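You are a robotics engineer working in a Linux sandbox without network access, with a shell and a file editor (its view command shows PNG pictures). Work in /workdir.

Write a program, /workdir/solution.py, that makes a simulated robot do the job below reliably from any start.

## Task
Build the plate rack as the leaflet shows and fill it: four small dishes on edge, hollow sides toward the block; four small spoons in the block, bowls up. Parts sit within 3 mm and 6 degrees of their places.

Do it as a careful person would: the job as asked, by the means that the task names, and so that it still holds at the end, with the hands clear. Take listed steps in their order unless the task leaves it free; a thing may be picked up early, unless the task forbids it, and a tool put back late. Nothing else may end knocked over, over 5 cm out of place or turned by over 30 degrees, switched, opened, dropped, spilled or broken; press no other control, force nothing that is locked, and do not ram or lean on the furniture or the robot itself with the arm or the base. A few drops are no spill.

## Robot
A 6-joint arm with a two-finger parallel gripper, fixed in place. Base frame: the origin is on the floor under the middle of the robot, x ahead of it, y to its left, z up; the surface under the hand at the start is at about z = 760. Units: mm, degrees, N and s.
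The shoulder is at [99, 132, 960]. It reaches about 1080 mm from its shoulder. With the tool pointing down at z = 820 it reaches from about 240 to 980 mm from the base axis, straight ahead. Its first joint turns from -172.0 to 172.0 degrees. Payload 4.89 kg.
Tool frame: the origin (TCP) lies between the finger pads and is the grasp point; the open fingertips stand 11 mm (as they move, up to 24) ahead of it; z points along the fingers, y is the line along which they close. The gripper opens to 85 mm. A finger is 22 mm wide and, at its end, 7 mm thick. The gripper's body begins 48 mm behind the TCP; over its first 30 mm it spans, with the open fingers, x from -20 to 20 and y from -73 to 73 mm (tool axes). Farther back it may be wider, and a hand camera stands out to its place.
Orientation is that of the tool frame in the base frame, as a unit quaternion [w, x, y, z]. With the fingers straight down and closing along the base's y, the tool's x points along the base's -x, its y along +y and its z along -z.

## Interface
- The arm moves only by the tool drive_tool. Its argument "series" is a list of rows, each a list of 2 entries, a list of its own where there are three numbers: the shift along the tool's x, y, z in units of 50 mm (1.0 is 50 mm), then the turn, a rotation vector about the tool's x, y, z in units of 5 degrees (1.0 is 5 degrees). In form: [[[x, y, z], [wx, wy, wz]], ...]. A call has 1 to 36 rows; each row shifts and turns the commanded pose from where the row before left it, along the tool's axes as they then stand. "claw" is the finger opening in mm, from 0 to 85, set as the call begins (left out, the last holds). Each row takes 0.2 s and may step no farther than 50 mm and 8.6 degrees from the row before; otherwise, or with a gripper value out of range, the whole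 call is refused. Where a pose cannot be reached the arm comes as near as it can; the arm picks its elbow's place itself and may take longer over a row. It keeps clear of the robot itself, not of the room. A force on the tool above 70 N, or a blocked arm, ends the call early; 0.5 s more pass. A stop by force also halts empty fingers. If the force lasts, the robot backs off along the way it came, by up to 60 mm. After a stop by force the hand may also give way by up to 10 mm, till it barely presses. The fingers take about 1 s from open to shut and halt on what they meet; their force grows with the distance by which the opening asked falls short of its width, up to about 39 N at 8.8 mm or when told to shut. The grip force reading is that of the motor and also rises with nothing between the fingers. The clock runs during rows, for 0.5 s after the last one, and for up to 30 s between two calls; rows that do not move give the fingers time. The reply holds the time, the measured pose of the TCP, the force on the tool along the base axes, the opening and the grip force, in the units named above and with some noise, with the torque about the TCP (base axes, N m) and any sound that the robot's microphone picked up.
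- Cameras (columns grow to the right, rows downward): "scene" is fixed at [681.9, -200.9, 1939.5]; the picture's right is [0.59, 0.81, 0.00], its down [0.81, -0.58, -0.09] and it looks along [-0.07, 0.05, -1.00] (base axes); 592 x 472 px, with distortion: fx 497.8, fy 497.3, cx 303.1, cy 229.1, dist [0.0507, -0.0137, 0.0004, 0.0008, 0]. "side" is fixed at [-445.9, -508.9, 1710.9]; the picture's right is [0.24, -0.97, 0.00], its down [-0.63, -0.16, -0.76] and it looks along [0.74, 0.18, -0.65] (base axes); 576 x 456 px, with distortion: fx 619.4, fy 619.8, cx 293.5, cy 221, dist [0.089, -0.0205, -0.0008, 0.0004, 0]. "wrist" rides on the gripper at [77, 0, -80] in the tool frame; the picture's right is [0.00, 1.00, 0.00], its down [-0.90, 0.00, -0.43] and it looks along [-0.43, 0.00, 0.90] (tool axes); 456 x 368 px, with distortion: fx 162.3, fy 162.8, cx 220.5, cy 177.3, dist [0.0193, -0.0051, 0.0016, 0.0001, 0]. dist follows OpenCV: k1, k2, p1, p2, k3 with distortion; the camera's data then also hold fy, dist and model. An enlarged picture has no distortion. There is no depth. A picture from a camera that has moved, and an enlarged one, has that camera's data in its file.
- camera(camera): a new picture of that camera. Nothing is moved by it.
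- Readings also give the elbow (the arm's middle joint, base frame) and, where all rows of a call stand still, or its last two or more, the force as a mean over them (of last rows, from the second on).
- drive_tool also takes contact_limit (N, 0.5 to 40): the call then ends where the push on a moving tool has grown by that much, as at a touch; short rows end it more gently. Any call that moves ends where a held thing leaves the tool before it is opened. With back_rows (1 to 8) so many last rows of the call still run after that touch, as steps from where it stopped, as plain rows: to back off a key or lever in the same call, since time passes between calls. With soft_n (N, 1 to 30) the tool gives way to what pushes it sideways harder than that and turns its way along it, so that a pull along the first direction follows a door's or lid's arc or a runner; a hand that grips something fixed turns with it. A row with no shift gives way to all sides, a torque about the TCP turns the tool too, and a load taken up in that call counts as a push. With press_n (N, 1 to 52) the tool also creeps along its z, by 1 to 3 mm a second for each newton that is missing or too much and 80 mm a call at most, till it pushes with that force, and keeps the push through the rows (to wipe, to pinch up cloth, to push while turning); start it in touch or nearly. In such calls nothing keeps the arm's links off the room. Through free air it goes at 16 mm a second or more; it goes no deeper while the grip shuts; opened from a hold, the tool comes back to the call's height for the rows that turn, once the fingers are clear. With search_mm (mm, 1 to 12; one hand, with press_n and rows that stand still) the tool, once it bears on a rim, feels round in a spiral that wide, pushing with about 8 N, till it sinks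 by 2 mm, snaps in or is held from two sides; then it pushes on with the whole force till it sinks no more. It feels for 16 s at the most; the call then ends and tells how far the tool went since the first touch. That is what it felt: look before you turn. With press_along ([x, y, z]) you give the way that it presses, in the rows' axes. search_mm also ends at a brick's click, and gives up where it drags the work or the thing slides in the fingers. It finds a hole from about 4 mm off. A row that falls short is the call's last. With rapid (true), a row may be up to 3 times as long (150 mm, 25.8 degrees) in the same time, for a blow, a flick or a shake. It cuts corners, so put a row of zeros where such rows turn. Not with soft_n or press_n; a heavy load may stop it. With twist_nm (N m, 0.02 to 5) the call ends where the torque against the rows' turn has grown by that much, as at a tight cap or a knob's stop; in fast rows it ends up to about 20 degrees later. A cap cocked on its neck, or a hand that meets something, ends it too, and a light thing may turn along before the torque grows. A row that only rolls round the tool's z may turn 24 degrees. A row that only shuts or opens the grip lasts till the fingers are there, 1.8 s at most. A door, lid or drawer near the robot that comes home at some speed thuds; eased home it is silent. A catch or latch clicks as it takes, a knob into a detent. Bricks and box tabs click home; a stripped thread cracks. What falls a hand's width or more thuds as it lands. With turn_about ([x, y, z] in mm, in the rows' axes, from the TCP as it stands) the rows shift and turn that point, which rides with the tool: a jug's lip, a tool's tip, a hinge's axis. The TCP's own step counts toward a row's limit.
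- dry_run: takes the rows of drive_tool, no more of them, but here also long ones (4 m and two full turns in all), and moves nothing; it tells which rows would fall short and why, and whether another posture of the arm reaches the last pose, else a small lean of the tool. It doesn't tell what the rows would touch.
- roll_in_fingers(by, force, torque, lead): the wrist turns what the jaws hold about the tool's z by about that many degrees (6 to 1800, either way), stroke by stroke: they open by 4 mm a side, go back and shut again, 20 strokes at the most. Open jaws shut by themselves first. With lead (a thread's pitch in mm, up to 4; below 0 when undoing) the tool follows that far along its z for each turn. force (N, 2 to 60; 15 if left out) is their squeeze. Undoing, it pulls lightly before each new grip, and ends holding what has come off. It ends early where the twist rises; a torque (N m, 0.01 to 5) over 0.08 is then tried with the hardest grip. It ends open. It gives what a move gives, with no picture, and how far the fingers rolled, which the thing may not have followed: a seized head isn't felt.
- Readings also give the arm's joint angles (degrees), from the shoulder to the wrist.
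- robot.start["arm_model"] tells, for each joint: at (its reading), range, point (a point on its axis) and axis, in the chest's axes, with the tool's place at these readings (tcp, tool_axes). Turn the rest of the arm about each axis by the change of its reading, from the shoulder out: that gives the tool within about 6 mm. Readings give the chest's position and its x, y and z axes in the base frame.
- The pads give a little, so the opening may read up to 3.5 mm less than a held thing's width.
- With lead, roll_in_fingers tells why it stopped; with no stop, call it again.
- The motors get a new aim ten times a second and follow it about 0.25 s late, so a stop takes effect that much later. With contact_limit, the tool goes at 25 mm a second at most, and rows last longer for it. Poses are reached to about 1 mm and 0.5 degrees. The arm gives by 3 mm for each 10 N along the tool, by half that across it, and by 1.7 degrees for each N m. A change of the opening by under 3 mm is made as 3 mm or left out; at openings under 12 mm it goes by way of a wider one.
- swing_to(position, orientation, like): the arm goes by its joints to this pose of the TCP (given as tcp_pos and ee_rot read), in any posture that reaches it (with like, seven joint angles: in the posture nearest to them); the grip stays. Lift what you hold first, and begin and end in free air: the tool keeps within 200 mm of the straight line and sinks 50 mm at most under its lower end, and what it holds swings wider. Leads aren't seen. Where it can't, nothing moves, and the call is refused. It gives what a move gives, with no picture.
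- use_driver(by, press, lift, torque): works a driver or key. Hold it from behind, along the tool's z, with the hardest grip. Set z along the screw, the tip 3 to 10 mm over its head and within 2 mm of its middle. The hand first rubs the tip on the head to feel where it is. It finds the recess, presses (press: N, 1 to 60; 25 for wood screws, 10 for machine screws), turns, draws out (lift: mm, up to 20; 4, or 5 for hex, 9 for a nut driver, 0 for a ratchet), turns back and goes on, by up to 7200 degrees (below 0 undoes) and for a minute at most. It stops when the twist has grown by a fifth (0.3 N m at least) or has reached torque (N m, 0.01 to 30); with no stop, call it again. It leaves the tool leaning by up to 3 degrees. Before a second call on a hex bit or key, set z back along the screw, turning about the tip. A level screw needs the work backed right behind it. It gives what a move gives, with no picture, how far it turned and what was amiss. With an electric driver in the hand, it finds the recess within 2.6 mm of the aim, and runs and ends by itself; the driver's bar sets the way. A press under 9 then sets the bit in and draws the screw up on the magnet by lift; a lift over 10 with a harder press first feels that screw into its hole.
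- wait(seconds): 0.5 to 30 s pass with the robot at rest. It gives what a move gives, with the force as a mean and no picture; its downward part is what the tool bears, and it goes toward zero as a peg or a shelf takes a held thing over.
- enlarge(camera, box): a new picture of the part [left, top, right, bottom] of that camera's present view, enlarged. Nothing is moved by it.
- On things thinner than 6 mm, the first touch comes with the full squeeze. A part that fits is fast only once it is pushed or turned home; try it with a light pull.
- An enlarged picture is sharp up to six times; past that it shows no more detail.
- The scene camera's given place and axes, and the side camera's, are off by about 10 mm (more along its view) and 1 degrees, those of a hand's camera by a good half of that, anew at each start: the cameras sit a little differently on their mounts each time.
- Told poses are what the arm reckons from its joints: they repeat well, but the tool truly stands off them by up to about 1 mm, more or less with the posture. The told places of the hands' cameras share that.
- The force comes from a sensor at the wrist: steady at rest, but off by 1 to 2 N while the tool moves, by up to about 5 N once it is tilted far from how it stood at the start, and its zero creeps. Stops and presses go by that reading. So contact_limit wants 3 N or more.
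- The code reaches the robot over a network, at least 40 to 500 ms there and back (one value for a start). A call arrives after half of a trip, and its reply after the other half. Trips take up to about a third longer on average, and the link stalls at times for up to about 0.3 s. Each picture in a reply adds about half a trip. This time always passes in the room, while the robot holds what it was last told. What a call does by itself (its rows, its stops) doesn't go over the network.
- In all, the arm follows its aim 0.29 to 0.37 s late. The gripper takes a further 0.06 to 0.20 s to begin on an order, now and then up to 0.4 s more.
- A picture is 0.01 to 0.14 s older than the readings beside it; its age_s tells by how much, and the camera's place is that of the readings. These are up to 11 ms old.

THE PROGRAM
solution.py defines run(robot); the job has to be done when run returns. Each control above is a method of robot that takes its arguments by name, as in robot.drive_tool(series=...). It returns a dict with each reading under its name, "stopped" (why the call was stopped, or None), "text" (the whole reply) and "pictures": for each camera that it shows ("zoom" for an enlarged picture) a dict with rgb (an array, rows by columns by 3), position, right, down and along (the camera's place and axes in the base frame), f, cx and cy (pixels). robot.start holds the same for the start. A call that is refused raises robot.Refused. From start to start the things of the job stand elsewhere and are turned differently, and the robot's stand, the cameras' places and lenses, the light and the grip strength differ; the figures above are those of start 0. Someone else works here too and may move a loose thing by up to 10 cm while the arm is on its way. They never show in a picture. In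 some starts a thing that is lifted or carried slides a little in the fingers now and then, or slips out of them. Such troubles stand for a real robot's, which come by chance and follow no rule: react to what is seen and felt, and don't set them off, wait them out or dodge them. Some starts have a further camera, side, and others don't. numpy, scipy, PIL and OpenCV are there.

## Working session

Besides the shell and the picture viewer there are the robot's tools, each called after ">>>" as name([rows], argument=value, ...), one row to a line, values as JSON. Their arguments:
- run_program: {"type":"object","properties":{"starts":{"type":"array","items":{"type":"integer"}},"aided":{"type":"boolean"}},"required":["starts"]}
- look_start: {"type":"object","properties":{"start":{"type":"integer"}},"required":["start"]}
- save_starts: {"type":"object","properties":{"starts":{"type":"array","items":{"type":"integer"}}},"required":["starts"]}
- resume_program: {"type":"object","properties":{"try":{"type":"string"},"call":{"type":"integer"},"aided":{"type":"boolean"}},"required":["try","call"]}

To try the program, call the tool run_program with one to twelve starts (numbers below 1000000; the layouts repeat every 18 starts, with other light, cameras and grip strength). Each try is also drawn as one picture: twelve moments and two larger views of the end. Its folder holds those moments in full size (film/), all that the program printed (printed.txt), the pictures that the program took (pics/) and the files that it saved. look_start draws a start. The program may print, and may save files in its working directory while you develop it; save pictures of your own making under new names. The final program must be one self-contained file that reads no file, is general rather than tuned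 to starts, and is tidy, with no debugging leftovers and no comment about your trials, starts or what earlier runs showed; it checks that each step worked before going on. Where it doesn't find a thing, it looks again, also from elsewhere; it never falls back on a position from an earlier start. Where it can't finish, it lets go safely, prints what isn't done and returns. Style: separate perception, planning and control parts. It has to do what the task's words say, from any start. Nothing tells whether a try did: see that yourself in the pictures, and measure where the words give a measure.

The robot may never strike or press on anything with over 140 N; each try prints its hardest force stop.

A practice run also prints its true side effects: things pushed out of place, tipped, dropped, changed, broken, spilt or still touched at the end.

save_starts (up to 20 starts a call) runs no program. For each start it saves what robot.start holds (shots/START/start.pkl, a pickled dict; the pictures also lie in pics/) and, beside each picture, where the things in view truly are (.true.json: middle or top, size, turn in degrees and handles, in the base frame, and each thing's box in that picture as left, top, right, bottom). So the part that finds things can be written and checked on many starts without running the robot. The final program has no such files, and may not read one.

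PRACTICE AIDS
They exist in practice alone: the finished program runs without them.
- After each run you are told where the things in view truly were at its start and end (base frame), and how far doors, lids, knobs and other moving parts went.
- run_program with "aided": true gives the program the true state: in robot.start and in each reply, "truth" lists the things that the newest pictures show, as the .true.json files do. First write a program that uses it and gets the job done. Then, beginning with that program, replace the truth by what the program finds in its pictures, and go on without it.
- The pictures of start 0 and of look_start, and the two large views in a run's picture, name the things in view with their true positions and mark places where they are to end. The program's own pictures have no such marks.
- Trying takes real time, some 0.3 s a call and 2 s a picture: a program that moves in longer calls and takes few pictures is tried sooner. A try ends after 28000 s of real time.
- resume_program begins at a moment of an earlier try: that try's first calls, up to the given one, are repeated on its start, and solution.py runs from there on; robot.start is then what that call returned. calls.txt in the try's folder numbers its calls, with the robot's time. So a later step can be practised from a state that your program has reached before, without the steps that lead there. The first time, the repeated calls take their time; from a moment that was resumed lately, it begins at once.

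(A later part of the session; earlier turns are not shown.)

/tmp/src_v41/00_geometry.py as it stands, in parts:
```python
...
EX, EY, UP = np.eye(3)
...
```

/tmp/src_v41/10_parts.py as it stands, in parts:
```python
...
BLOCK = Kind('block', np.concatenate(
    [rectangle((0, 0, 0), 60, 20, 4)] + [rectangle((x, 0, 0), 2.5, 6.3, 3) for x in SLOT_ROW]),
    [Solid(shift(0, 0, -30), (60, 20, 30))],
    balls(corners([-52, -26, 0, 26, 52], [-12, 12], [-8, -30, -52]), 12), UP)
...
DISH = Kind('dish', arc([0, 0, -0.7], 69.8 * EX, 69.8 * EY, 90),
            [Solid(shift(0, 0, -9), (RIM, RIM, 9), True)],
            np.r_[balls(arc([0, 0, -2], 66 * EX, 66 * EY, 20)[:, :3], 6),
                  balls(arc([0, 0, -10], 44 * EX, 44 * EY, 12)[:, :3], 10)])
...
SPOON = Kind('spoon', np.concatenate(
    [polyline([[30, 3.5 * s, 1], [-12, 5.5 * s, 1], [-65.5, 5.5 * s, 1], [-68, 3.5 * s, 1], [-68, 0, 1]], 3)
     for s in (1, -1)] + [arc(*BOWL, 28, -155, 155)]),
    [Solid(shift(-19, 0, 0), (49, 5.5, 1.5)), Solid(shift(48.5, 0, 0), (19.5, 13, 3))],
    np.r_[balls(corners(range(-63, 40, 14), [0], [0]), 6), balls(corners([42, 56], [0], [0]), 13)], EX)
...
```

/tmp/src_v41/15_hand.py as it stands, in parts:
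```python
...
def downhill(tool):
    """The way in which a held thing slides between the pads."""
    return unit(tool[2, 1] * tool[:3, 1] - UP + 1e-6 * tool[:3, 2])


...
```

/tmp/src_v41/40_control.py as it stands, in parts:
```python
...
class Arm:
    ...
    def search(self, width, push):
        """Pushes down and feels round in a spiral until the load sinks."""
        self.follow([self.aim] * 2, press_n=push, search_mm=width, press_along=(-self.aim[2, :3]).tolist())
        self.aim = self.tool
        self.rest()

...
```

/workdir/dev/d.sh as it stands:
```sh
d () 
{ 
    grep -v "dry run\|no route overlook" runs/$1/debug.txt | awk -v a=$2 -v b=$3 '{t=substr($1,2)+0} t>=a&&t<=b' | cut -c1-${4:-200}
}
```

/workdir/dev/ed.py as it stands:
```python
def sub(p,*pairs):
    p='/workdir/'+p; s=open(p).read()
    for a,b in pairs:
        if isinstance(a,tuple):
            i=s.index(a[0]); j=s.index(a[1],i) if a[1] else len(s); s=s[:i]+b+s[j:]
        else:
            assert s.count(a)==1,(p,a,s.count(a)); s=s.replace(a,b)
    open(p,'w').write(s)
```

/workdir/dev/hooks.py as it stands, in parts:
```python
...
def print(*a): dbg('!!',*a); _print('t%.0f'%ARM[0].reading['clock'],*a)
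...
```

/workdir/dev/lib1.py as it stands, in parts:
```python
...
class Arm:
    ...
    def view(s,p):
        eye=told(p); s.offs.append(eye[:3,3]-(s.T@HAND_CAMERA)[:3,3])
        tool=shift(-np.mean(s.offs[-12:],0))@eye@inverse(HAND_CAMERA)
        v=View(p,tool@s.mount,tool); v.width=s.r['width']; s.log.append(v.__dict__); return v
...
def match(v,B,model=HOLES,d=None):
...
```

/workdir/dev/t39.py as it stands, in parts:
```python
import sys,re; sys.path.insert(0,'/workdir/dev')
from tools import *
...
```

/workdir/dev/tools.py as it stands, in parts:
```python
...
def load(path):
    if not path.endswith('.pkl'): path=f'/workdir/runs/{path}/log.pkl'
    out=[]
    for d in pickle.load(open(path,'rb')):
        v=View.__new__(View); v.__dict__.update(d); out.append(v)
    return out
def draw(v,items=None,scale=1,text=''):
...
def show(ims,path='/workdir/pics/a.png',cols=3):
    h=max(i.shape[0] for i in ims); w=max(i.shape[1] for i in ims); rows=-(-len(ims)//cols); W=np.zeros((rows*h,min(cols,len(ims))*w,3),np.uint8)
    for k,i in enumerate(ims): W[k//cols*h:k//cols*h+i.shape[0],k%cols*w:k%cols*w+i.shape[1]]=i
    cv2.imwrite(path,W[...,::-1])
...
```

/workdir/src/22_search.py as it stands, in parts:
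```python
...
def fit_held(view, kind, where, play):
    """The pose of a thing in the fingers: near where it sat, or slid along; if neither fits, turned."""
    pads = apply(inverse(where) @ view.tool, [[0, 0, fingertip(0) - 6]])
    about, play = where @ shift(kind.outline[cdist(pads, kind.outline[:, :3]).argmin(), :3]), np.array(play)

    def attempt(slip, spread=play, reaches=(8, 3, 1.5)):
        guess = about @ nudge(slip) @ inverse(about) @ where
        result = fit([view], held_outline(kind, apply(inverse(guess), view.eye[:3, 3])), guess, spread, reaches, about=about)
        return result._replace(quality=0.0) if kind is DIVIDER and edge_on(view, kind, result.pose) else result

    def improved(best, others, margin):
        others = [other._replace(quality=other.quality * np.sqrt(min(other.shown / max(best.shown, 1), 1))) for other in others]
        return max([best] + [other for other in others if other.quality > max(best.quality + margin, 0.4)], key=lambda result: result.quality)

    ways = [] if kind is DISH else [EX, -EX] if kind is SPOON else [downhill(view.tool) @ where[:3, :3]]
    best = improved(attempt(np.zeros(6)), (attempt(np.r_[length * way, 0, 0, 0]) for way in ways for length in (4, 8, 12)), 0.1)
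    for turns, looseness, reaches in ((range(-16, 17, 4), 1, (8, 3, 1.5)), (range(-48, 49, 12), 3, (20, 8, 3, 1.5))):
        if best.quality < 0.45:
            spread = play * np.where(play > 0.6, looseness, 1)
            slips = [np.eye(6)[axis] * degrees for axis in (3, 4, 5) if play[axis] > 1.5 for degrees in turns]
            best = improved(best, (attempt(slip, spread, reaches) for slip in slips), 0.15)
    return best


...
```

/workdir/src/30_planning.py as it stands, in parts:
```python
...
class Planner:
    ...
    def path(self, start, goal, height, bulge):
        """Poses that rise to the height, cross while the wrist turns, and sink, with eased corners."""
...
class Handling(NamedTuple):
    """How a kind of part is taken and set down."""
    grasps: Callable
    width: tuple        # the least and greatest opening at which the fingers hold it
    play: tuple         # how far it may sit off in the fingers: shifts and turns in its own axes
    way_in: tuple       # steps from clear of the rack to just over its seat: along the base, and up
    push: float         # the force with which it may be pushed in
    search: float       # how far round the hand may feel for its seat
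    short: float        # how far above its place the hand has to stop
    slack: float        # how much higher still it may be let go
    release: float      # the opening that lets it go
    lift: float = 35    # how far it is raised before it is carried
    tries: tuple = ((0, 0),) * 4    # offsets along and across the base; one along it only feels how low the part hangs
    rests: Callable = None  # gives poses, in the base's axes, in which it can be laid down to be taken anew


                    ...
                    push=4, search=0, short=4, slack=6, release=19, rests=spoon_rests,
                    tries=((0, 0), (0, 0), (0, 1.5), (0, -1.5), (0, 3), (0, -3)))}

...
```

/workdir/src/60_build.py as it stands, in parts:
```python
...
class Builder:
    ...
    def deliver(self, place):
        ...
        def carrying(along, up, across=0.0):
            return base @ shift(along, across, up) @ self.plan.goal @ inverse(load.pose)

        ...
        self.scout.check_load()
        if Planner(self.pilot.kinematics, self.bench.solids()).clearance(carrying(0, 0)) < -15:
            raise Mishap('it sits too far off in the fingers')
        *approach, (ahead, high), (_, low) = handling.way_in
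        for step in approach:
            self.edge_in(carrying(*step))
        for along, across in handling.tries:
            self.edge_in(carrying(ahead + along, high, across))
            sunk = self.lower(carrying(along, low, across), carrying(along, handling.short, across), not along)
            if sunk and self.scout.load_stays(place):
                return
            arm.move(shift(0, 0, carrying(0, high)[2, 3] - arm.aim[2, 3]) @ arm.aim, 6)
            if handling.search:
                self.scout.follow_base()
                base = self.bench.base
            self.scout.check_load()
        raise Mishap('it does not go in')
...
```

```bash
cd /workdir; ls runs/043_start54; source dev/d.sh; d 043_start54 1380 1600 150 | grep -v "fit_rack\|confirm"; echo; d 043_start59 1540 1760 150| grep -v "fit_rack\|confirm"
```

```text
calls.txt
checkpoints.pkl
debug.txt
film
film.png
log.pkl
pics
printed.txt
solution.py
stuck.pkl
t1383   creep True [-0.07 -0.49  0.35] F [-1.5, 0.6, -0.3]
t1386 grip 0 [ 270.7 -508.9  797.8] F [-1.53, 0.69, -0.49] w 10.3 g 27.4  
t1389   load [148] q0.84 [ 0.55 -0.13  0.02] [-0.01  0.56  0.48]
t1389 == deliver spoon w 10.3 
t1399   fit sight_slots 128 [149] q0.60 n128 [0.07 0.84 0.  ] [ 0.    0.   -0.03]
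t1400   load [150] q0.64 [-0.08 -0.01 -0.06] [ 0.02 -0.24  0.03]
t1402   creep True [-0.45 -0.76 -0.05] F [1.4, 0.2, 0.9]
t1405   creep True [-0.25  0.04 -0.15] F [1.5, 0.1, 0.1]
t1409   creep False [-0.45  0.24 40.45] F [1.6, 0.2, -0.2]
t1412   load [151] q0.66 [ 0.17  0.05 -0.01] [ 0.01  0.24 -0.02]
t1414   creep True [-0.07 -0.08  0.07] F [1.7, 0.0, 0.0]
t1417   creep True [-0.37 -0.08  0.57] F [1.8, 0.1, 0.6]
t1425   creep False [ 0.03 -0.48 40.77] F [1.8, 0.1, 1.2]
t1428   load [152] q0.72 [-1.2  -0.46 -0.1 ] [ 0.03 -1.16 -0.94]
t1430   creep True [ 0.23  0.28 -0.08] F [1.8, -0.2, -0.1]
t1434   creep True [ 0.33 -0.02 -0.38] F [1.5, 0.3, 0.6]
t1439   creep False [ 0.33 -0.12 39.72] F [1.9, -0.1, 1.3]
t1442   load [153] q0.74 [-0.06  0.07 -0.03] [ 0.02 -0.56 -0.74]
t1444   creep True [-0.43 -0.39 -0.27] F [1.9, 0.3, -0.3]
t1447   creep True [-0.13 -0.79  0.43] F [1.6, 0.1, 0.0]
t1456   creep False [ 0.37 -0.29 39.53] F [1.5, 0.2, 1.0]
t1458   load [154] q0.75 [ 0.04 -0.16  0.03] [-0.01  0.69 -0.03]
t1461   creep True [-0.02 -0.   -0.27] F [1.5, 0.3, 0.1]
t1464   creep True [-0.02  0.4   0.03] F [1.5, 0.6, 0.6]
t1470   creep False [-0.12 -0.1  39.63] F [1.8, 0.2, 1.2]
t1473   load [155] q0.76 [ 0.2  -0.06  0.04] [-0.01  0.66  0.14]
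t1476   creep True [0.6  0.67 0.27] F [1.7, 0.2, -0.1]
t1479   creep True [0.2  1.07 0.17] F [1.6, 0.4, 0.5]
t1487   creep False [ 0.4   0.27 39.77] F [1.4, 0.2, 1.6]
t1490   load [156] q0.75 [-0.01 -0.03  0.01] [-0.   0.1 -0. ]
t1490 !! Spoon: it does not go in.
t1490 == recover spoon w 10.3 #13
t1519 == deliver spoon w 10.3 
t1526   fit sight_slots 128 [162] q0.59 n128 [-0.1   0.06  0.  ] [ 0.    0.   -0.01]
t1527   load [163] q0.73 [-0.44  0.1  -0.  ] [-0.   -0.32 -0.18]
t1530   creep True [-0.2   0.1   0.38] F [2.0, 0.6, 0.3]
t1533   creep True [0.2  0.7  0.38] F [1.7, 0.6, 0.2]
t1542   creep True [ 0.5   0.5  -0.52] F [1.4, 0.0, 0.8]
t1543   fit load_stays 30 [164] q0.70 n30 [0.14 0.09 0.  ] [-0.05  0.01  0.23]
t1543 == release spoon w 10.3 
t1546 grip 19 [ 522.8 -257.9  866.2] F [1.7, 0.19, 1.17] w 19.6 g 0.1  
t1570   review spoon [165, 166] -xxx 0.13 0.54 0.53 0.56
t1570 == pick spoon w 19.6 #14
t1594   fit inspect spoon [167, 168] q0.88 n192 [-1.  1.  0.] [ 0.  0. -0.] [ 250. -532.  779.] tilt 0

t1541   load [149] q0.81 [0.06 0.33 0.02] [-0.    0.9  -0.17]
t1541 == deliver spoon w 10.5 
t1552   fit sight_slots 128 [150] q0.64 n128 [0.12 0.29 0.  ] [ 0.    0.   -0.22]
t1553   load [151] q0.73 [0.8  0.17 0.06] [0.03 0.77 0.07]
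t1556   creep True [-0.27  0.58 -0.1 ] F [0.2, 5.2, -0.9]
t1560   creep True [0.23 0.48 0.6 ] F [0.1, 5.5, -0.7]
t1567   creep False [-0.17  0.28 40.8 ] F [-0.1, 5.5, -0.8]
t1570   load [152] q0.72 [0.09 0.11 0.01] [0.03 0.1  0.09]
t1573   creep True [-0.08 -0.05 -0.28] F [0.4, 5.0, -1.1]
t1577   creep True [ 0.12 -0.15  0.12] F [0.2, 5.5, -0.8]
t1581   creep False [ 0.12 -0.25 41.12] F [-0.1, 5.2, -0.6]
t1584   load [153] q0.70 [-0.66  0.11 -0.06] [-0.02 -0.57  0.19]
t1587   creep True [-0.02 -0.08 -0.47] F [0.2, 5.4, -1.2]
t1591   creep True [ 0.18 -0.38 -0.67] F [0.6, 5.3, -1.2]
t1601   creep False [ 0.38  0.02 40.23] F [0.5, 5.2, -0.5]
t1604   load [154] q0.71 [-0.45  0.02 -0.07] [-0.02 -1.17  0.41]
t1607   creep True [-0.24  0.03  0.12] F [0.4, 5.3, -1.3]
t1610   creep True [-0.04  0.03  0.12] F [0.1, 5.0, -0.8]
t1615   creep False [-0.24  0.43 40.12] F [0.1, 4.8, -0.3]
t1618   load [155] q0.70 [-0.17 -0.02  0.03] [-0.    0.32  0.13]
t1621   creep True [0.26 0.23 0.13] F [0.2, 5.4, -1.4]
t1625   creep True [0.26 0.33 0.33] F [0.1, 5.0, -0.7]
t1632   creep False [ 0.16  0.13 39.93] F [0.1, 5.3, -0.3]
t1636   load [156] q0.70 [0.11 0.03 0.03] [-0.    0.15 -0.04]
t1639   creep True [-0.16  0.12  0.07] F [0.5, 5.5, -1.5]
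t1643   creep True [ 0.04  0.82 -0.93] F [0.1, 4.9, -1.1]
t1652   creep False [-0.26  0.92 39.67] F [0.3, 4.9, -0.1]
t1655   load [157] q0.70 [-0.02  0.03  0.02] [-0.   -0.09 -0.03]
t1655 !! Spoon: it does not go in.
t1655 == recover spoon w 10.5 #13
t1689 == deliver spoon w 10.5 
t1696   fit sight_slots 128 [163] q0.64 n128 [0.11 0.03 0.  ] [ 0.    0.   -0.16]
t1698   load [164] q0.70 [-0.43  0.02 -0.  ] [-0.01 -0.46 -0.02]
t1700   creep True [ 0.71 -0.08 -0.3 ] F [0.1, 5.0, -0.8]
t1704   creep True [0.51 0.62 0.2 ] F [-0.3, 4.8, -1.2]
t1715   creep True [ 0.61  1.02 -0.9 ] F [0.1, 4.9, -1.2]
t1716   fit load_stays 30 [165] q0.76 n30 [ 0.32  0.03 -0.03] [ 0.02  0.11 -0.24]
t1716 == release spoon w 10.5 
t1719 grip 19 [ 555.5 -366.   867. ] F [0.0, 5.06, -1.05] w 19.7 g 0.0  
t1746   review spoon [166, 167] -xxx 0.10 0.57 0.61 0.48
t1746 == pick spoon w 19.7 #14
```

```bash
cd /workdir; python3 - <<'E'
import sys; sys.path.insert(0,'dev')
from tools import *
A=load('043_start54'); B=load('043_start59')
show([draw(A[i],None,1.3,'54:%d'%i) for i in (149,151,162)]+[draw(B[i],None,1.3,'59:%d'%i) for i in (150,152,163)])
E
```

```text
(no output)
```

View /workdir/pics/a.png

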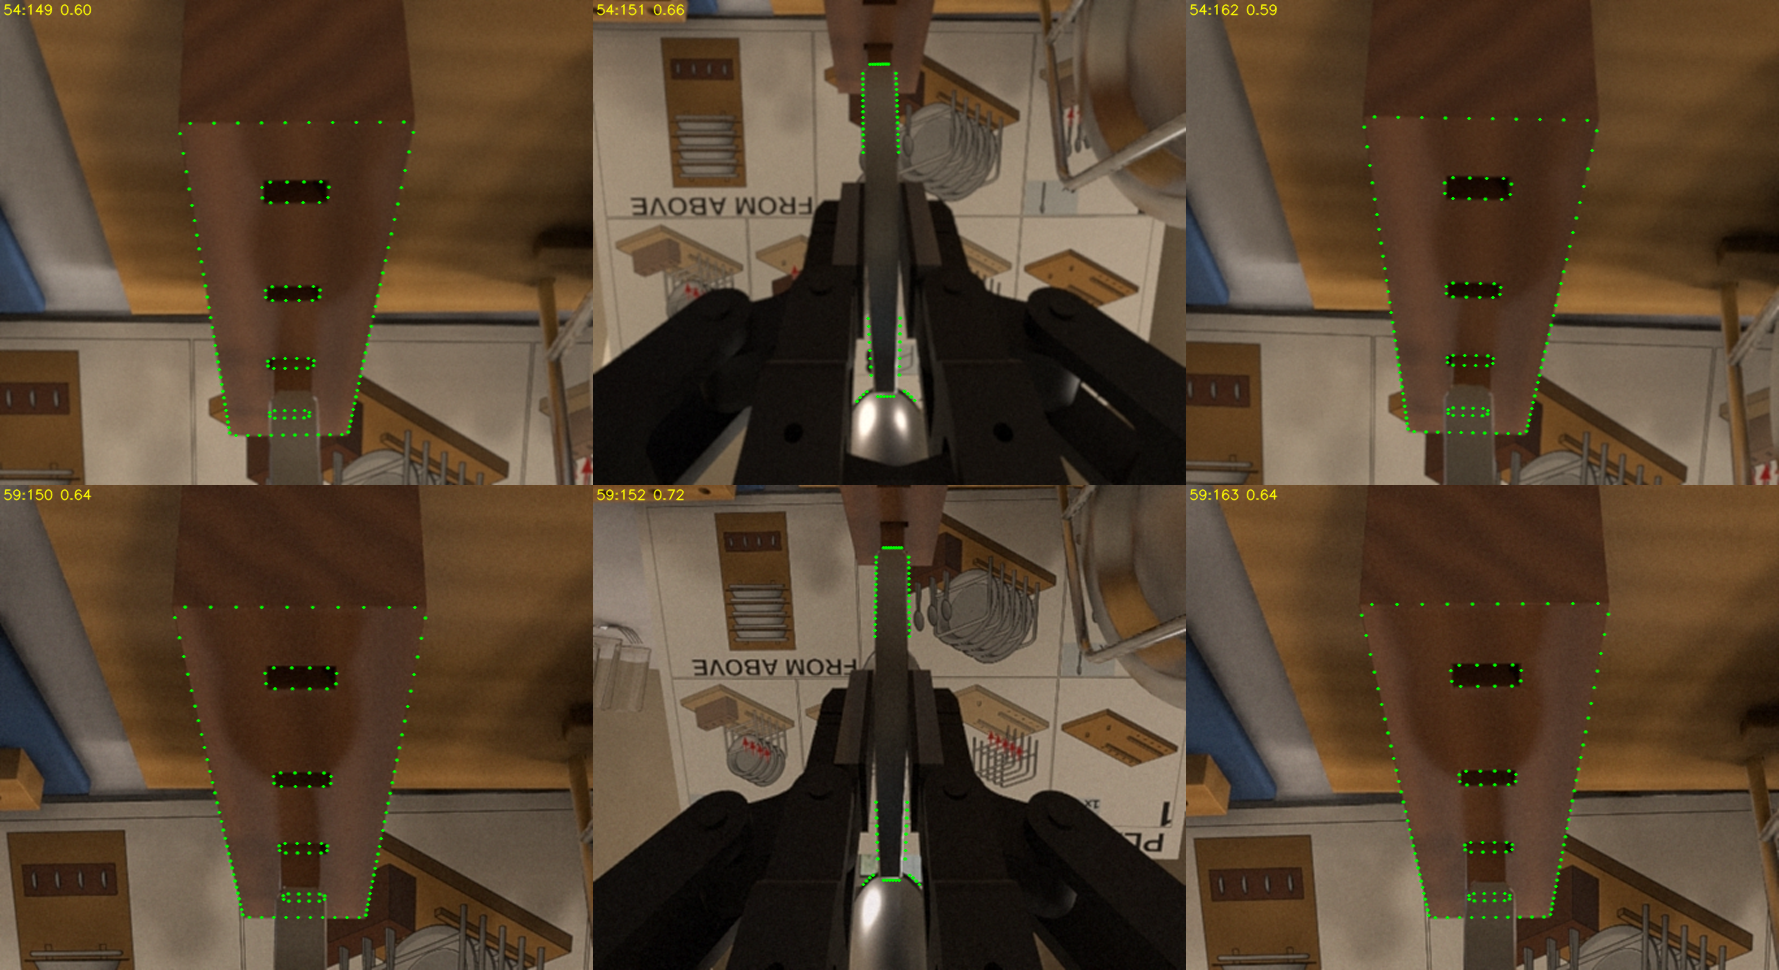

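```bash
cd /workdir; cat > dev/t53.py <<'E'
import sys,re,glob,numpy as np
np.set_printoptions(precision=1,suppress=True,linewidth=200)
for kind in ('spoon','divider','block'):
  print(kind)
  for r in sorted(glob.glob('runs/%s_*'%sys.argv[1])):
    k=None; out=[]; last=None; fails=0
    for l in open(r+'/debug.txt'):
        m=re.search(r"calibrated .* base \[.*?\] (-?[\d.]+)",l)
        if m: a=np.radians(float(m.group(1))); X=np.array([np.cos(a),np.sin(a)]); Y=np.array([-X[1],X[0]])
        m=re.match(r't\d+ == deliver (\w+)',l)
        if m: k=m.group(1)
        m=re.match(r't\d+ == take',l)
        if m: fails=0; k=None
        m=re.search(r'creep (\w+) \[(.*?)\]',l)
        if m and k==kind:
            last=np.array([float(x) for x in m.group(2).split()]); fails+=m.group(1)=='False'
        m=re.search(r'search \[(.*?)\]',l)
        if m and k==kind: last=last+np.array([float(x) for x in m.group(1).split()])
        if '== release '+kind in l: out.append('%4.1f,%4.1f%s'%(last[:2]@X,last[:2]@Y,'/%d'%fails if fails else '  '))
    print(r[-2:],'  '.join(out))
E
python3 dev/t53.py 043
```

```text
spoon
52 -0.9,-0.3     0.3, 0.4     0.5, 0.8     0.4, 0.0  
53 -0.1, 0.3    -0.2,-0.3     0.1, 0.1     0.4, 0.0  
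54 -0.6,-0.1     0.0,-0.2    -0.7, 0.0/6  -0.2,-0.2  
55 -0.5,-0.0     0.2,-0.2    -0.5, 0.1     0.2, 0.0  
56 -0.1,-0.3    -0.7, 0.0     0.2,-0.8     0.4,-0.2  
57 -0.4, 0.4     0.0, 0.8    -0.3, 0.9     0.0,-0.3  
58  0.1, 0.3     0.4,-0.3    -0.0, 0.6    -0.4,-0.0  
59 -0.4, 0.1     0.4,-0.5    -1.1,-0.3/6  -0.2, 0.3/3
60 -0.8,-0.1/1   0.4,-0.3    -0.6, 0.0     0.1, 0.1  
61  0.2, 0.9    -0.2,-0.0    -0.9,-0.3    -0.2,-0.5  
62  0.9,-0.2     0.4, 0.1     0.2,-0.1     0.5, 0.3  
63 -0.4, 0.7    -0.1, 0.5/1  -0.4, 0.0    -0.0, 0.2/3
divider
52  0.2, 0.2    -0.9,-0.4    -0.6,-1.2/1  -0.1,-0.3    -0.1, 0.1  
53 -0.3,-0.3    -0.1, 0.2     0.0, 0.0     0.2, 0.0     0.6,-0.2  
54  0.6, 0.4     0.6, 0.4     2.0, 2.1/1  -2.1, 0.7/1   0.4, 0.1  
55  0.3,-0.0     0.4, 0.1     0.1,-0.4    -0.1,-0.2/2   0.0,-0.7  
56  0.9,-0.0     0.2,-0.2     0.5,-0.2/2   0.0,-0.0    -0.4, 0.2  
57 -0.5,-1.0/1   0.7, 1.8/1  -0.2,-0.3/2  -0.6,-1.0/1   0.0,-0.3/1
58 -0.0,-0.4     0.1, 0.9     0.6,-0.1    -0.1, 0.1    -1.6,-2.1/1  -0.4,-0.1  
59 -0.7,-0.5    -0.0,-0.1    -0.2,-0.1    -2.3,-1.4/1   0.2,-0.0  
60 -0.6,-0.2     0.2, 0.1    -1.1,-2.0/1   0.2,-0.2     0.8,-0.0  
61 -0.4, 0.5    -0.2, 0.6    -0.8,-0.2     0.1,-0.4     0.2, 0.4  
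62 -0.2,-0.3     0.3, 0.5     0.1, 0.1     0.2, 0.2     0.1, 0.4  
63  0.0, 0.5    -0.2, 0.2/2   0.6, 0.7     0.8, 0.2    -0.6,-0.1  
block
52 -0.1, 0.3  
53  0.1, 0.3  
54  0.2, 0.1  
55 -3.6, 0.0/1
56  0.1, 0.1  
57 -0.4, 0.1  
58  0.1, 0.2  
59  0.3,-0.2  
60 -0.1,-0.1  
61 -0.3,-0.7  
62 -0.2,-0.1  
63  0.1, 0.3  
```

```bash
cd /workdir; cat > /tmp/e.py <<'E'
import sys; sys.path.insert(0,'/workdir/dev')
from ed import sub
sub('src/60_build.py',("carrying(along, handling.short, across), not along)","carrying(along, handling.short, across), along < 5)"))
sub('src/30_planning.py',
("tries=((0, 0), (0, 0), (0, 1.5), (0, -1.5), (0, 3), (0, -3)))}","tries=((0, 0), (-1, 0), (1, 0), (0, -1.5), (0, 1.5), (-1.8, 0), (1.8, 0), (0, -3), (0, 3)))}"),
("# offsets along and across the base; one along it only feels how low the part hangs","# offsets along and across the base; a wide one only feels how low the part hangs"))
E
python3 /tmp/e.py; source dev/d.sh; d 043_start56 240 480 170; echo; d 043_start58 160 480 170
```

```text
t246   fit inspect divider [37, 38, 39, 40] q0.53 n280 [-0.  2. -1.] [-1.  0.  0.] [ 370. -409.  894.] tilt 3
t249 == take divider w 19.8  merit 17 direct z [ 0.    0.41 -0.91] at [ 0. -3.  6.]
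t250   fit confirm divider [41] q0.64 n58 [ 0.33  0.08 -0.02] [ 0.09 -0.08 -0.01]
t255   creep True [-0.26  0.65  1.03] F [1.3, 0.9, 0.4]
t258 grip 0 [ 370.9 -406.7  900.7] F [1.19, 0.51, 0.15] w 5.8 g 28.1  
t259   stop {'contact_limit': 12} [ 370.8 -406.7  925.7] F [1.0, 1.0, 0.1] w 0.0 g 24.1 stopped in row 6: the held thing left the tool; th 
t259 !! Divider: it does not come up.
t259 == recover divider w 0.0 #2
t262 grip 10 [ 370.9 -406.7  925.6] F [0.92, 0.79, 0.21] w 9.9 g 0.0  
t285   fit fit_rack 192 [45] q0.70 n192 [ 0.45 -0.18  0.  ] [ 0.  0. -0.]
t285   fit fit_rack 192 [46] q0.52 n192 [0.27 0.33 0.  ] [ 0.  0. -0.]
t300   review divider [47, 48] x---- 0.65 0.04 0.08 0.00 0.08
t351   stock 9s dis 0.81(683,0,784) blo 0.84(266,-337,827) dis 0.76(800,117,785) div 0.61(323,-454,894) spo 0.79(202,-509,779) dis 0.71(860,-167,785) spo 0.77(248,-463,77
t351 == pick divider w 84.8 #3
t377   fit inspect divider [63, 64, 65, 66] q0.52 n288 [-1. -1. -0.] [ 1.  0. -0.] [ 366. -412.  894.] tilt 6
t387 == take divider w 19.5  merit 10 direct z [ 0.    0.41 -0.91] at [ 0. -3.  6.]
t388   fit confirm divider [67] q0.66 n59 [0.05 0.18 0.07] [ 0.1  -0.09  0.01]
t394   creep True [0.12 0.42 0.9 ] F [1.4, 0.7, 0.0]
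t396 grip 0 [ 367.1 -410.6  901.4] F [1.34, 0.69, 0.0] w 5.8 g 27.3  
t400   load [68] q0.55 [-0.17  0.21  0.31] [ 0.53 -0.01 -0.01]
t400 == deliver divider w 5.8 
t409   fit fit_rack 192 [69] q0.62 n151 [-0.74 -0.1   0.  ] [0.   0.   0.06]
t410   load [70] q0.51 [-0.19  0.01 -0.04] [0.31 0.77 0.01]
t412   creep True [ 0.18 -0.55  1.69] F [-0.6, -0.8, -1.7]
t415   creep True [ 0.28 -0.45  1.09] F [-0.1, -0.8, -1.9]
t423   creep True [-0.32  0.05  3.39] F [-0.3, -0.6, -0.8]
t424   fit load_stays 77 [71] q0.56 n42 [0.04 0.29 0.15] [ 0.06  0.21 -0.32]
t424 == release divider w 5.8 
t426 grip 14 [ 600.4 -147.6  899.6] F [-0.32, -0.56, -0.85] w 14.1 g 0.1  
t429   fit fit_rack 176 [72] q0.74 n141 [0.25 0.22 0.  ] [ 0.    0.   -0.07]
t445   review divider [73, 74] xx--- 0.61 0.61 0.08 0.09 0.07
t445 == pick divider w 14.1 #4
t461   fit inspect divider [75, 76, 77, 78] q0.13 n315 [-1. -2.  6.] [2. 0. 0.] [ 263. -331.  898.] tilt 12
t480   fit inspect divider [79, 80, 81, 82] q0.52 n280 [-1. -0. -0.] [0. 0. 0.] [ 347. -433.  895.] tilt 4

t165   fit inspect divider [25, 26, 27, 28] q0.53 n280 [-0.  0. -1.] [0. 0. 0.] [ 497. -492.  894.] tilt 3
t168 == take divider w 19.8  merit 21 direct z [ 0.    0.41 -0.91] at [ 0. -3.  6.]
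t169   fit confirm divider [29] q0.62 n58 [ 0.35  0.06 -0.17] [ 0.37 -0.08 -0.13]
t174   creep True [0.64 0.7  0.4 ] F [0.8, 1.5, 1.6]
t177 grip 0 [ 499.7 -490.1  900.2] F [0.73, 1.27, 1.59] w 5.8 g 36.1  
t180   load [30] q0.62 [ -2.81   4.6  -10.68] [-1.04  0.56  0.02]
t180 == deliver divider w 5.8 
t187   fit fit_rack 208 [31] q0.79 n200 [0.48 0.5  0.  ] [0.   0.   0.02]
t188   load [32] q0.61 [ 0.34 -0.13 -0.39] [ 0.03 -1.59 -0.06]
t191   creep True [0.1  0.02 0.38] F [0.8, 1.2, 0.5]
t194   creep True [-0.1  -0.28  0.48] F [0.4, 0.6, 0.4]
t201   creep True [-0.3   0.32  5.68] F [0.8, 1.6, 1.8]
t202   fit load_stays 77 [33] q0.68 n44 [ 0.55 -0.45 -0.14] [-0.09  0.15 -0.3 ]
t202 == release divider w 5.8 
t204 grip 14 [ 742.  -243.5  912.8] F [0.35, 1.21, 1.21] w 14.1 g 0.0  
t207   fit fit_rack 192 [34] q0.81 n192 [-0.02 -0.08  0.  ] [ 0.    0.   -0.03]
t289   review divider [35, 36, 37, 38, 39, 40] x---- 0.11 0.17 0.13 0.01 0.10 0.19 0.28 0.13 0.16 0.02 0.16 0.13 0.30 0.11 0.08
t289 !! Divider: one is not in its place.
t289 == recover divider w 14.1 #1
t293 grip 24.1 [ 742.6 -217.6 1022.5] F [1.71, 1.39, 1.72] w 24.0 g 0.1  
t320   fit fit_rack 208 [44] q0.70 n208 [-0.24 -0.49  0.  ] [ 0.    0.   -0.02]
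t320   fit fit_rack 208 [45] q0.74 n208 [-0.42 -0.42  0.  ] [0.   0.   0.03]
t348   review divider [46, 47] ----- 0.10 0.16 0.13 0.02 0.09
t402   stock 9s dis 0.84(803,-91,785) dis 0.80(957,-230,784) blo 0.80(491,-295,819) spo 0.83(308,-614,779) dis 0.75(925,20,784) spo 0.81(353,-569,779) spo 0.79(285,-637,7
t402 == pick divider w 85.1 #2
t427   fit inspect divider* [62, 63, 64, 65] q0.53 n316 [-0.  0.  1.] [ 0.  0. -1.] [ 709. -282.  894.] tilt 21
t432 == take divider w 19.8  merit 27 direct z [ 0.    0.41 -0.91] at [ 0. -3.  6.]
t433   fit confirm divider [66] q0.77 n58 [0.06 0.03 0.09] [ 0.27 -0.07 -0.19]
t438   creep True [-0.63 -0.56  0.76] F [-2.0, -0.5, -1.0]
t440 grip 0 [ 705.5 -285.5  899.3] F [-2.33, -0.28, -0.82] w 5.8 g 35.7  
t444   load [67] q0.74 [-0.56 -0.2  -0.17] [-0.71  0.17  0.05]
t444 == deliver divider w 5.8 
t448   fit fit_rack 208 [68] q0.73 n165 [-0.15 -0.06  0.  ] [0.  0.  0.1]
t449   load [69] q0.67 [0.17 0.22 0.53] [ 0.42 -0.17 -0.05]
t452   creep True [-0.56 -0.08  0.77] F [-1.3, -0.3, -1.9]
t454   creep True [-0.16 -0.08  0.57] F [-0.7, 0.1, -1.4]
t462   creep True [ 0.54 -0.68  2.17] F [-1.0, 0.3, -0.8]
t463   fit load_stays 75 [70] q0.67 n41 [ 0.36 -0.06  0.05] [ 0.59  0.76 -0.08]
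t463 == release divider w 5.8 
t466 grip 14 [ 737.1 -253.7  898.3] F [-1.01, 0.25, -0.73] w 14.1 g 0.0  
t468   fit fit_rack 192 [71] q0.77 n151 [0.31 0.44 0.  ] [ 0.    0.   -0.18]
```

```bash
cd /workdir; python3 dev/tools.py 043_start58 1.3 30 32 33 34 35 67
```

```text
(no output)
```

View /workdir/pics/a.png

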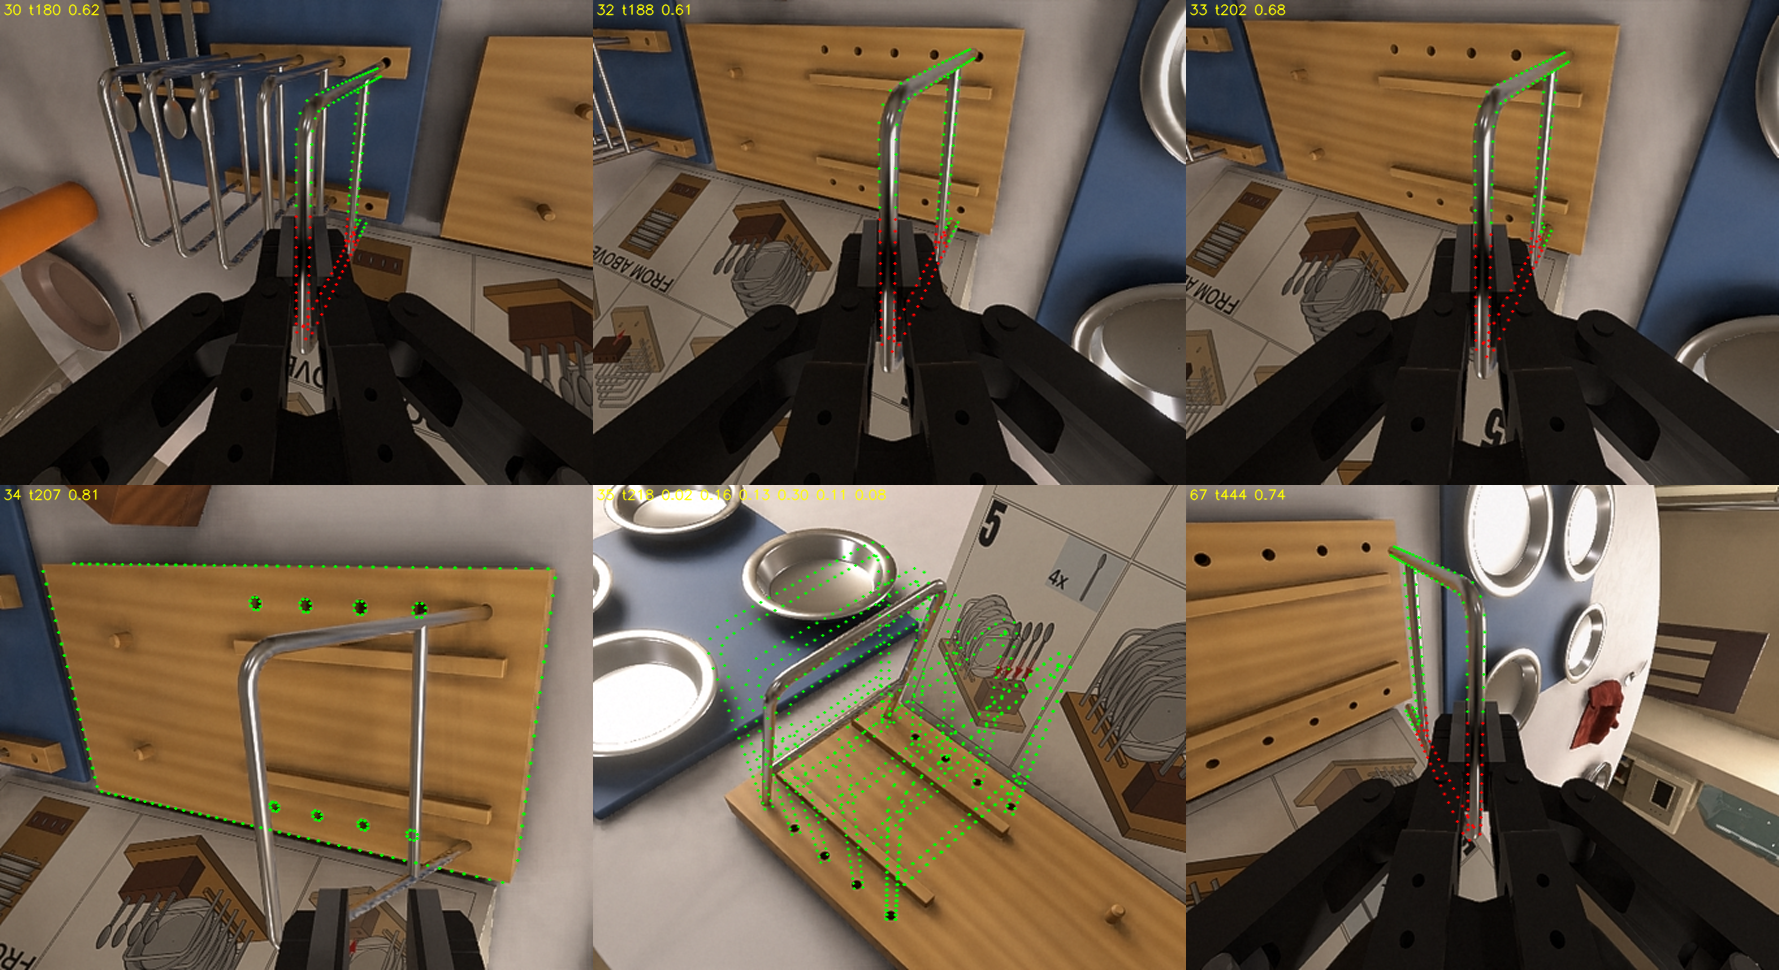

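```bash
cd /workdir; cat > /tmp/e.py <<'E'
import sys; sys.path.insert(0,'/workdir/dev')
from ed import sub
sub('src/22_search.py',("ways = [] if kind is DISH else [EX, -EX] if kind is SPOON else [downhill(view.tool) @ where[:3, :3]]","ways = {BLOCK: [-UP], SPOON: [EX, -EX]}.get(kind, [])"),
('''"""The pose of a thing in the fingers: near where it sat, or slid along; if neither fits, turned."""''','''"""The pose of a thing in the fingers: near where it sat, or slid along where that shows; if neither fits, turned."""'''))
E
python3 /tmp/e.py; source dev/d.sh; d 043_start60 310 1330 200 | grep -v "confirm\|fit_rack"
```

```text
t314   load [42] q0.60 [ 0.82 -0.01 -0.04] [ 0.09  0.1  -0.02]
t314 == deliver divider w 5.6 
t324   load [44] q0.58 [ 0.07 -0.09 -0.2 ] [ 0.02 -0.25 -0.01]
t327   creep True [ 0.17 -0.42 -0.04] F [0.7, -1.3, -1.1]
t330   creep True [ 0.17 -0.82  0.56] F [1.4, -1.0, -0.4]
t336   stop {} [ 580.  -201.8  917.6] F [1.0, -1.3, -0.3] w 0.0 g 33.8 stopped in row 1: the held thing left the tool; th 
t340   creep False [ 0.37 -0.52 20.16] F [2.0, -0.4, 0.1]
t358   search [-0.8  2.9 -1.7]
t358 !! Divider: it has left the fingers.
t358 == recover divider w 0.0 #2
t362 grip 10 [ 579.8 -198.4  915.6] F [1.02, -1.01, -0.58] w 9.9 g 0.0  
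t410   review divider [50, 51] x---- 0.56 0.50 0.11 0.05 0.06
t485   stock 9s dis 0.82(647,-44,785) dis 0.81(765,72,786) dis 0.77(797,-208,786) blo 0.80(344,-239,819) spo 0.81(166,-544,779) spo 0.80(212,-499,779) dis 0.73(939,-48,783) spo 0.79(144,-567,779) spo 
t485 == pick divider w 85.1 #3
t518   fit inspect divider* [66, 67, 68, 69] q0.22 n316 [-1. -5.  0.] [-1. -0.  1.] [ 296. -498.  782.] tilt 90
t518 !! Divider: one is not where it was seen.
t518 == recover divider w 19.5 #4
t523 grip 29.5 [ 354.2 -356.   891.4] F [0.64, -1.09, -0.8] w 29.7 g 0.0  
t573   review divider [75, 76] x---- 0.55 0.51 0.12 0.05 0.06
t649   stock 10s dis 0.80(648,-43,785) dis 0.79(765,72,785) dis 0.77(798,-208,785) blo 0.81(344,-239,819) spo 0.81(167,-544,779) spo 0.81(144,-567,779) spo 0.80(212,-499,780) dis 0.73(940,-48,783) spo
t649 == pick divider w 85.1 #5
t679   fit inspect divider [91, 92, 93, 94] q0.48 n298 [ 1.  0. -2.] [-0. -0. -0.] [ 572. -206.  892.] tilt 3
t685 == take divider w 20.1  merit 18 direct z [ 0.    0.41 -0.91] at [ 0. -3.  6.]
t693   creep True [ 0.35  0.46 -0.12] F [2.0, -0.4, 0.1]
t696 grip 0 [ 574.3 -203.5  898.1] F [1.79, -0.38, 0.11] w 5.6 g 39.6  
t701   load [96] q0.60 [-0.17 -0.   -0.05] [ 0.35 -0.2   0.01]
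t701 == deliver divider w 5.6 
t707   load [98] q0.60 [ 0.12 -0.1  -0.21] [0.13 0.12 0.01]
t710   creep True [ 0.15 -0.03  0.37] F [1.6, -0.5, -1.0]
t713   creep True [-0.05  0.17  0.27] F [1.5, -0.8, -0.6]
t718   creep True [-0.05 -0.23  1.47] F [1.7, -0.6, 0.0]
t719   fit load_stays 75 [99] q0.63 n41 [0.   0.02 0.04] [-0.19  0.16 -0.12]
t719 == release divider w 5.6 
t722 grip 14 [ 578.1 -200.7  898.2] F [1.75, -0.59, -0.07] w 13.9 g 0.1  
t743   review divider [101, 102] xx--- 0.52 0.53 0.11 0.10 0.06
t743 == pick divider w 13.9 #6
t767   fit inspect divider [103, 104, 105, 106] q0.49 n284 [ 0. -0. -1.] [ 1.  1. -0.] [ 311. -468.  895.] tilt 3
t771 == take divider w 20.1  merit 17 direct z [ 0.    0.41 -0.91] at [ 0. -3.  6.]
t778   creep True [-0.21  0.09  0.79] F [1.3, -0.3, 0.0]
t781 grip 0 [ 312.1 -466.3  901.4] F [1.39, -0.32, 0.02] w 5.6 g 39.9  
t785   load [108] q0.64 [0.07 0.75 0.37] [ 3.97 -0.06 -0.06]
t785 == deliver divider w 5.6 
t795   load [110] q0.53 [ 0.59 -0.09 -0.17] [-0.05 -0.49 -0.05]
t798   creep True [-0.39  0.22  0.32] F [1.4, -0.5, -1.0]
t801   creep True [-0.29  0.12  0.82] F [1.5, -0.3, -0.8]
t811   creep False [ 0.21 -0.08 16.32] F [1.5, -0.8, -1.5]
t831   search [ -0.8   2.3 -15.3]
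t832   fit load_stays 75 [111] q0.64 n40 [-0.27  0.23  0.1 ] [ 0.62 -0.17  0.06]
t832 == release divider w 5.6 
t836 grip 14 [ 556.8 -220.   898.2] F [1.75, -0.39, -0.53] w 13.9 g 0.1  
t858   review divider [113, 114] xxx-- 0.50 0.50 0.43 0.11 0.07
t858 == pick divider w 13.9 #7
t883   fit inspect divider [115, 116, 117, 118] q0.54 n288 [-0. -0. -2.] [0. 0. 0.] [ 288. -491.  894.] tilt 4
t888 == take divider w 20.1  merit 17 direct z [ 0.    0.41 -0.91] at [ 0. -3.  6.]
t900   creep True [-0.23  0.6   0.64] F [1.9, -0.2, 0.1]
t903 grip 0 [ 289.2 -488.7  901. ] F [1.88, -0.05, 0.15] w 5.6 g 39.6  
t908   load [120] q0.57 [0.56 0.06 0.14] [-0.07  0.27  0.02]
t908 == deliver divider w 5.6 
t918   load [122] q0.65 [ 0.02 -0.1  -0.13] [-0.04 -0.56 -0.04]
t921   creep True [0.02 0.74 0.79] F [1.7, -0.4, -0.6]
t924   creep True [-0.88 -0.16  0.39] F [2.3, -0.3, -0.6]
t934   creep True [-0.28 -0.06  1.99] F [2.0, -0.3, 0.0]
t935   fit load_stays 75 [123] q0.62 n42 [ 0.05 -0.04  0.02] [-0.32 -0.08 -0.14]
t935 == release divider w 5.6 
t938 grip 14 [ 534.7 -242.3  898.9] F [2.11, -0.36, 0.06] w 13.9 g 0.1  
t959   review divider [125, 126] xxxx- 0.51 0.47 0.42 0.48 0.06
t959 == pick divider w 13.9 #8
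t984   fit inspect divider [127, 128, 129, 130] q0.59 n293 [-1.  0. -1.] [-0. -0.  0.] [ 265. -514.  895.] tilt 4
t988 == take divider w 20.1  merit 17 direct z [ 0.    0.41 -0.91] at [ 0. -3.  6.]
t995   creep True [0.35 0.27 0.61] F [2.1, 0.0, 0.1]
t998 grip 0 [ 266.7 -511.9  901. ] F [2.18, -0.11, 0.07] w 5.6 g 39.7  
t1000   stop {'contact_limit': 12} [ 266.4 -511.9  926.3] F [2.0, -0.2, -0.8] w 0.0 g 34.0 stopped in row 6: the held thing left the tool; th 
t1000 !! Divider: it does not come up.
t1000 == recover divider w 0.0 #9
t1004 grip 10 [ 266.4 -511.8  926.3] F [1.94, -0.31, -0.74] w 9.9 g 0.1  
t1048   review divider [137, 138] xxxx- 0.49 0.48 0.42 0.48 0.05
t1124   stock 9s dis 0.80(648,-44,785) dis 0.79(765,72,785) blo 0.81(344,-239,819) dis 0.76(797,-208,786) spo 0.82(166,-544,779) spo 0.81(212,-499,779) dis 0.74(940,-48,783) spo 0.80(144,-567,779) spo
t1124 == pick divider w 84.8 #10
t1156   fit inspect divider [153, 154, 155, 156] q0.55 n298 [ 0. -1.  1.] [0. 0. 0.] [ 262. -516.  895.] tilt 6
t1162 == take divider w 20.1  merit 16 direct z [ 0.   -0.41 -0.91] at [0. 3. 6.]
t1169   creep True [ 0.19 -0.37  0.29] F [-0.8, 1.4, 0.5]
t1172 grip 0 [ 260.1 -519.1  900.3] F [-0.76, 1.25, 0.39] w 5.6 g 39.7  
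t1174   stop {'contact_limit': 12} [ 259.9 -518.3  925.3] F [-0.6, 1.2, -0.7] w 0.0 g 32.8 stopped in row 6: the held thing left the tool; th 
t1174 !! Divider: it does not come up.
t1174 == recover divider w 0.0 #11
t1178 grip 10 [ 259.9 -518.3  925.1] F [-0.48, 1.21, -0.56] w 9.9 g 0.1  
t1224   review divider [163, 164] xxxx- 0.53 0.47 0.44 0.50 0.05
t1300   stock 8s dis 0.83(647,-44,785) dis 0.80(765,72,786) dis 0.77(797,-208,786) blo 0.79(344,-239,819) spo 0.81(189,-522,779) spo 0.81(167,-544,779) spo 0.80(144,-567,779) dis 0.72(940,-48,783) spo
t1300 == pick divider w 84.8 #12
```

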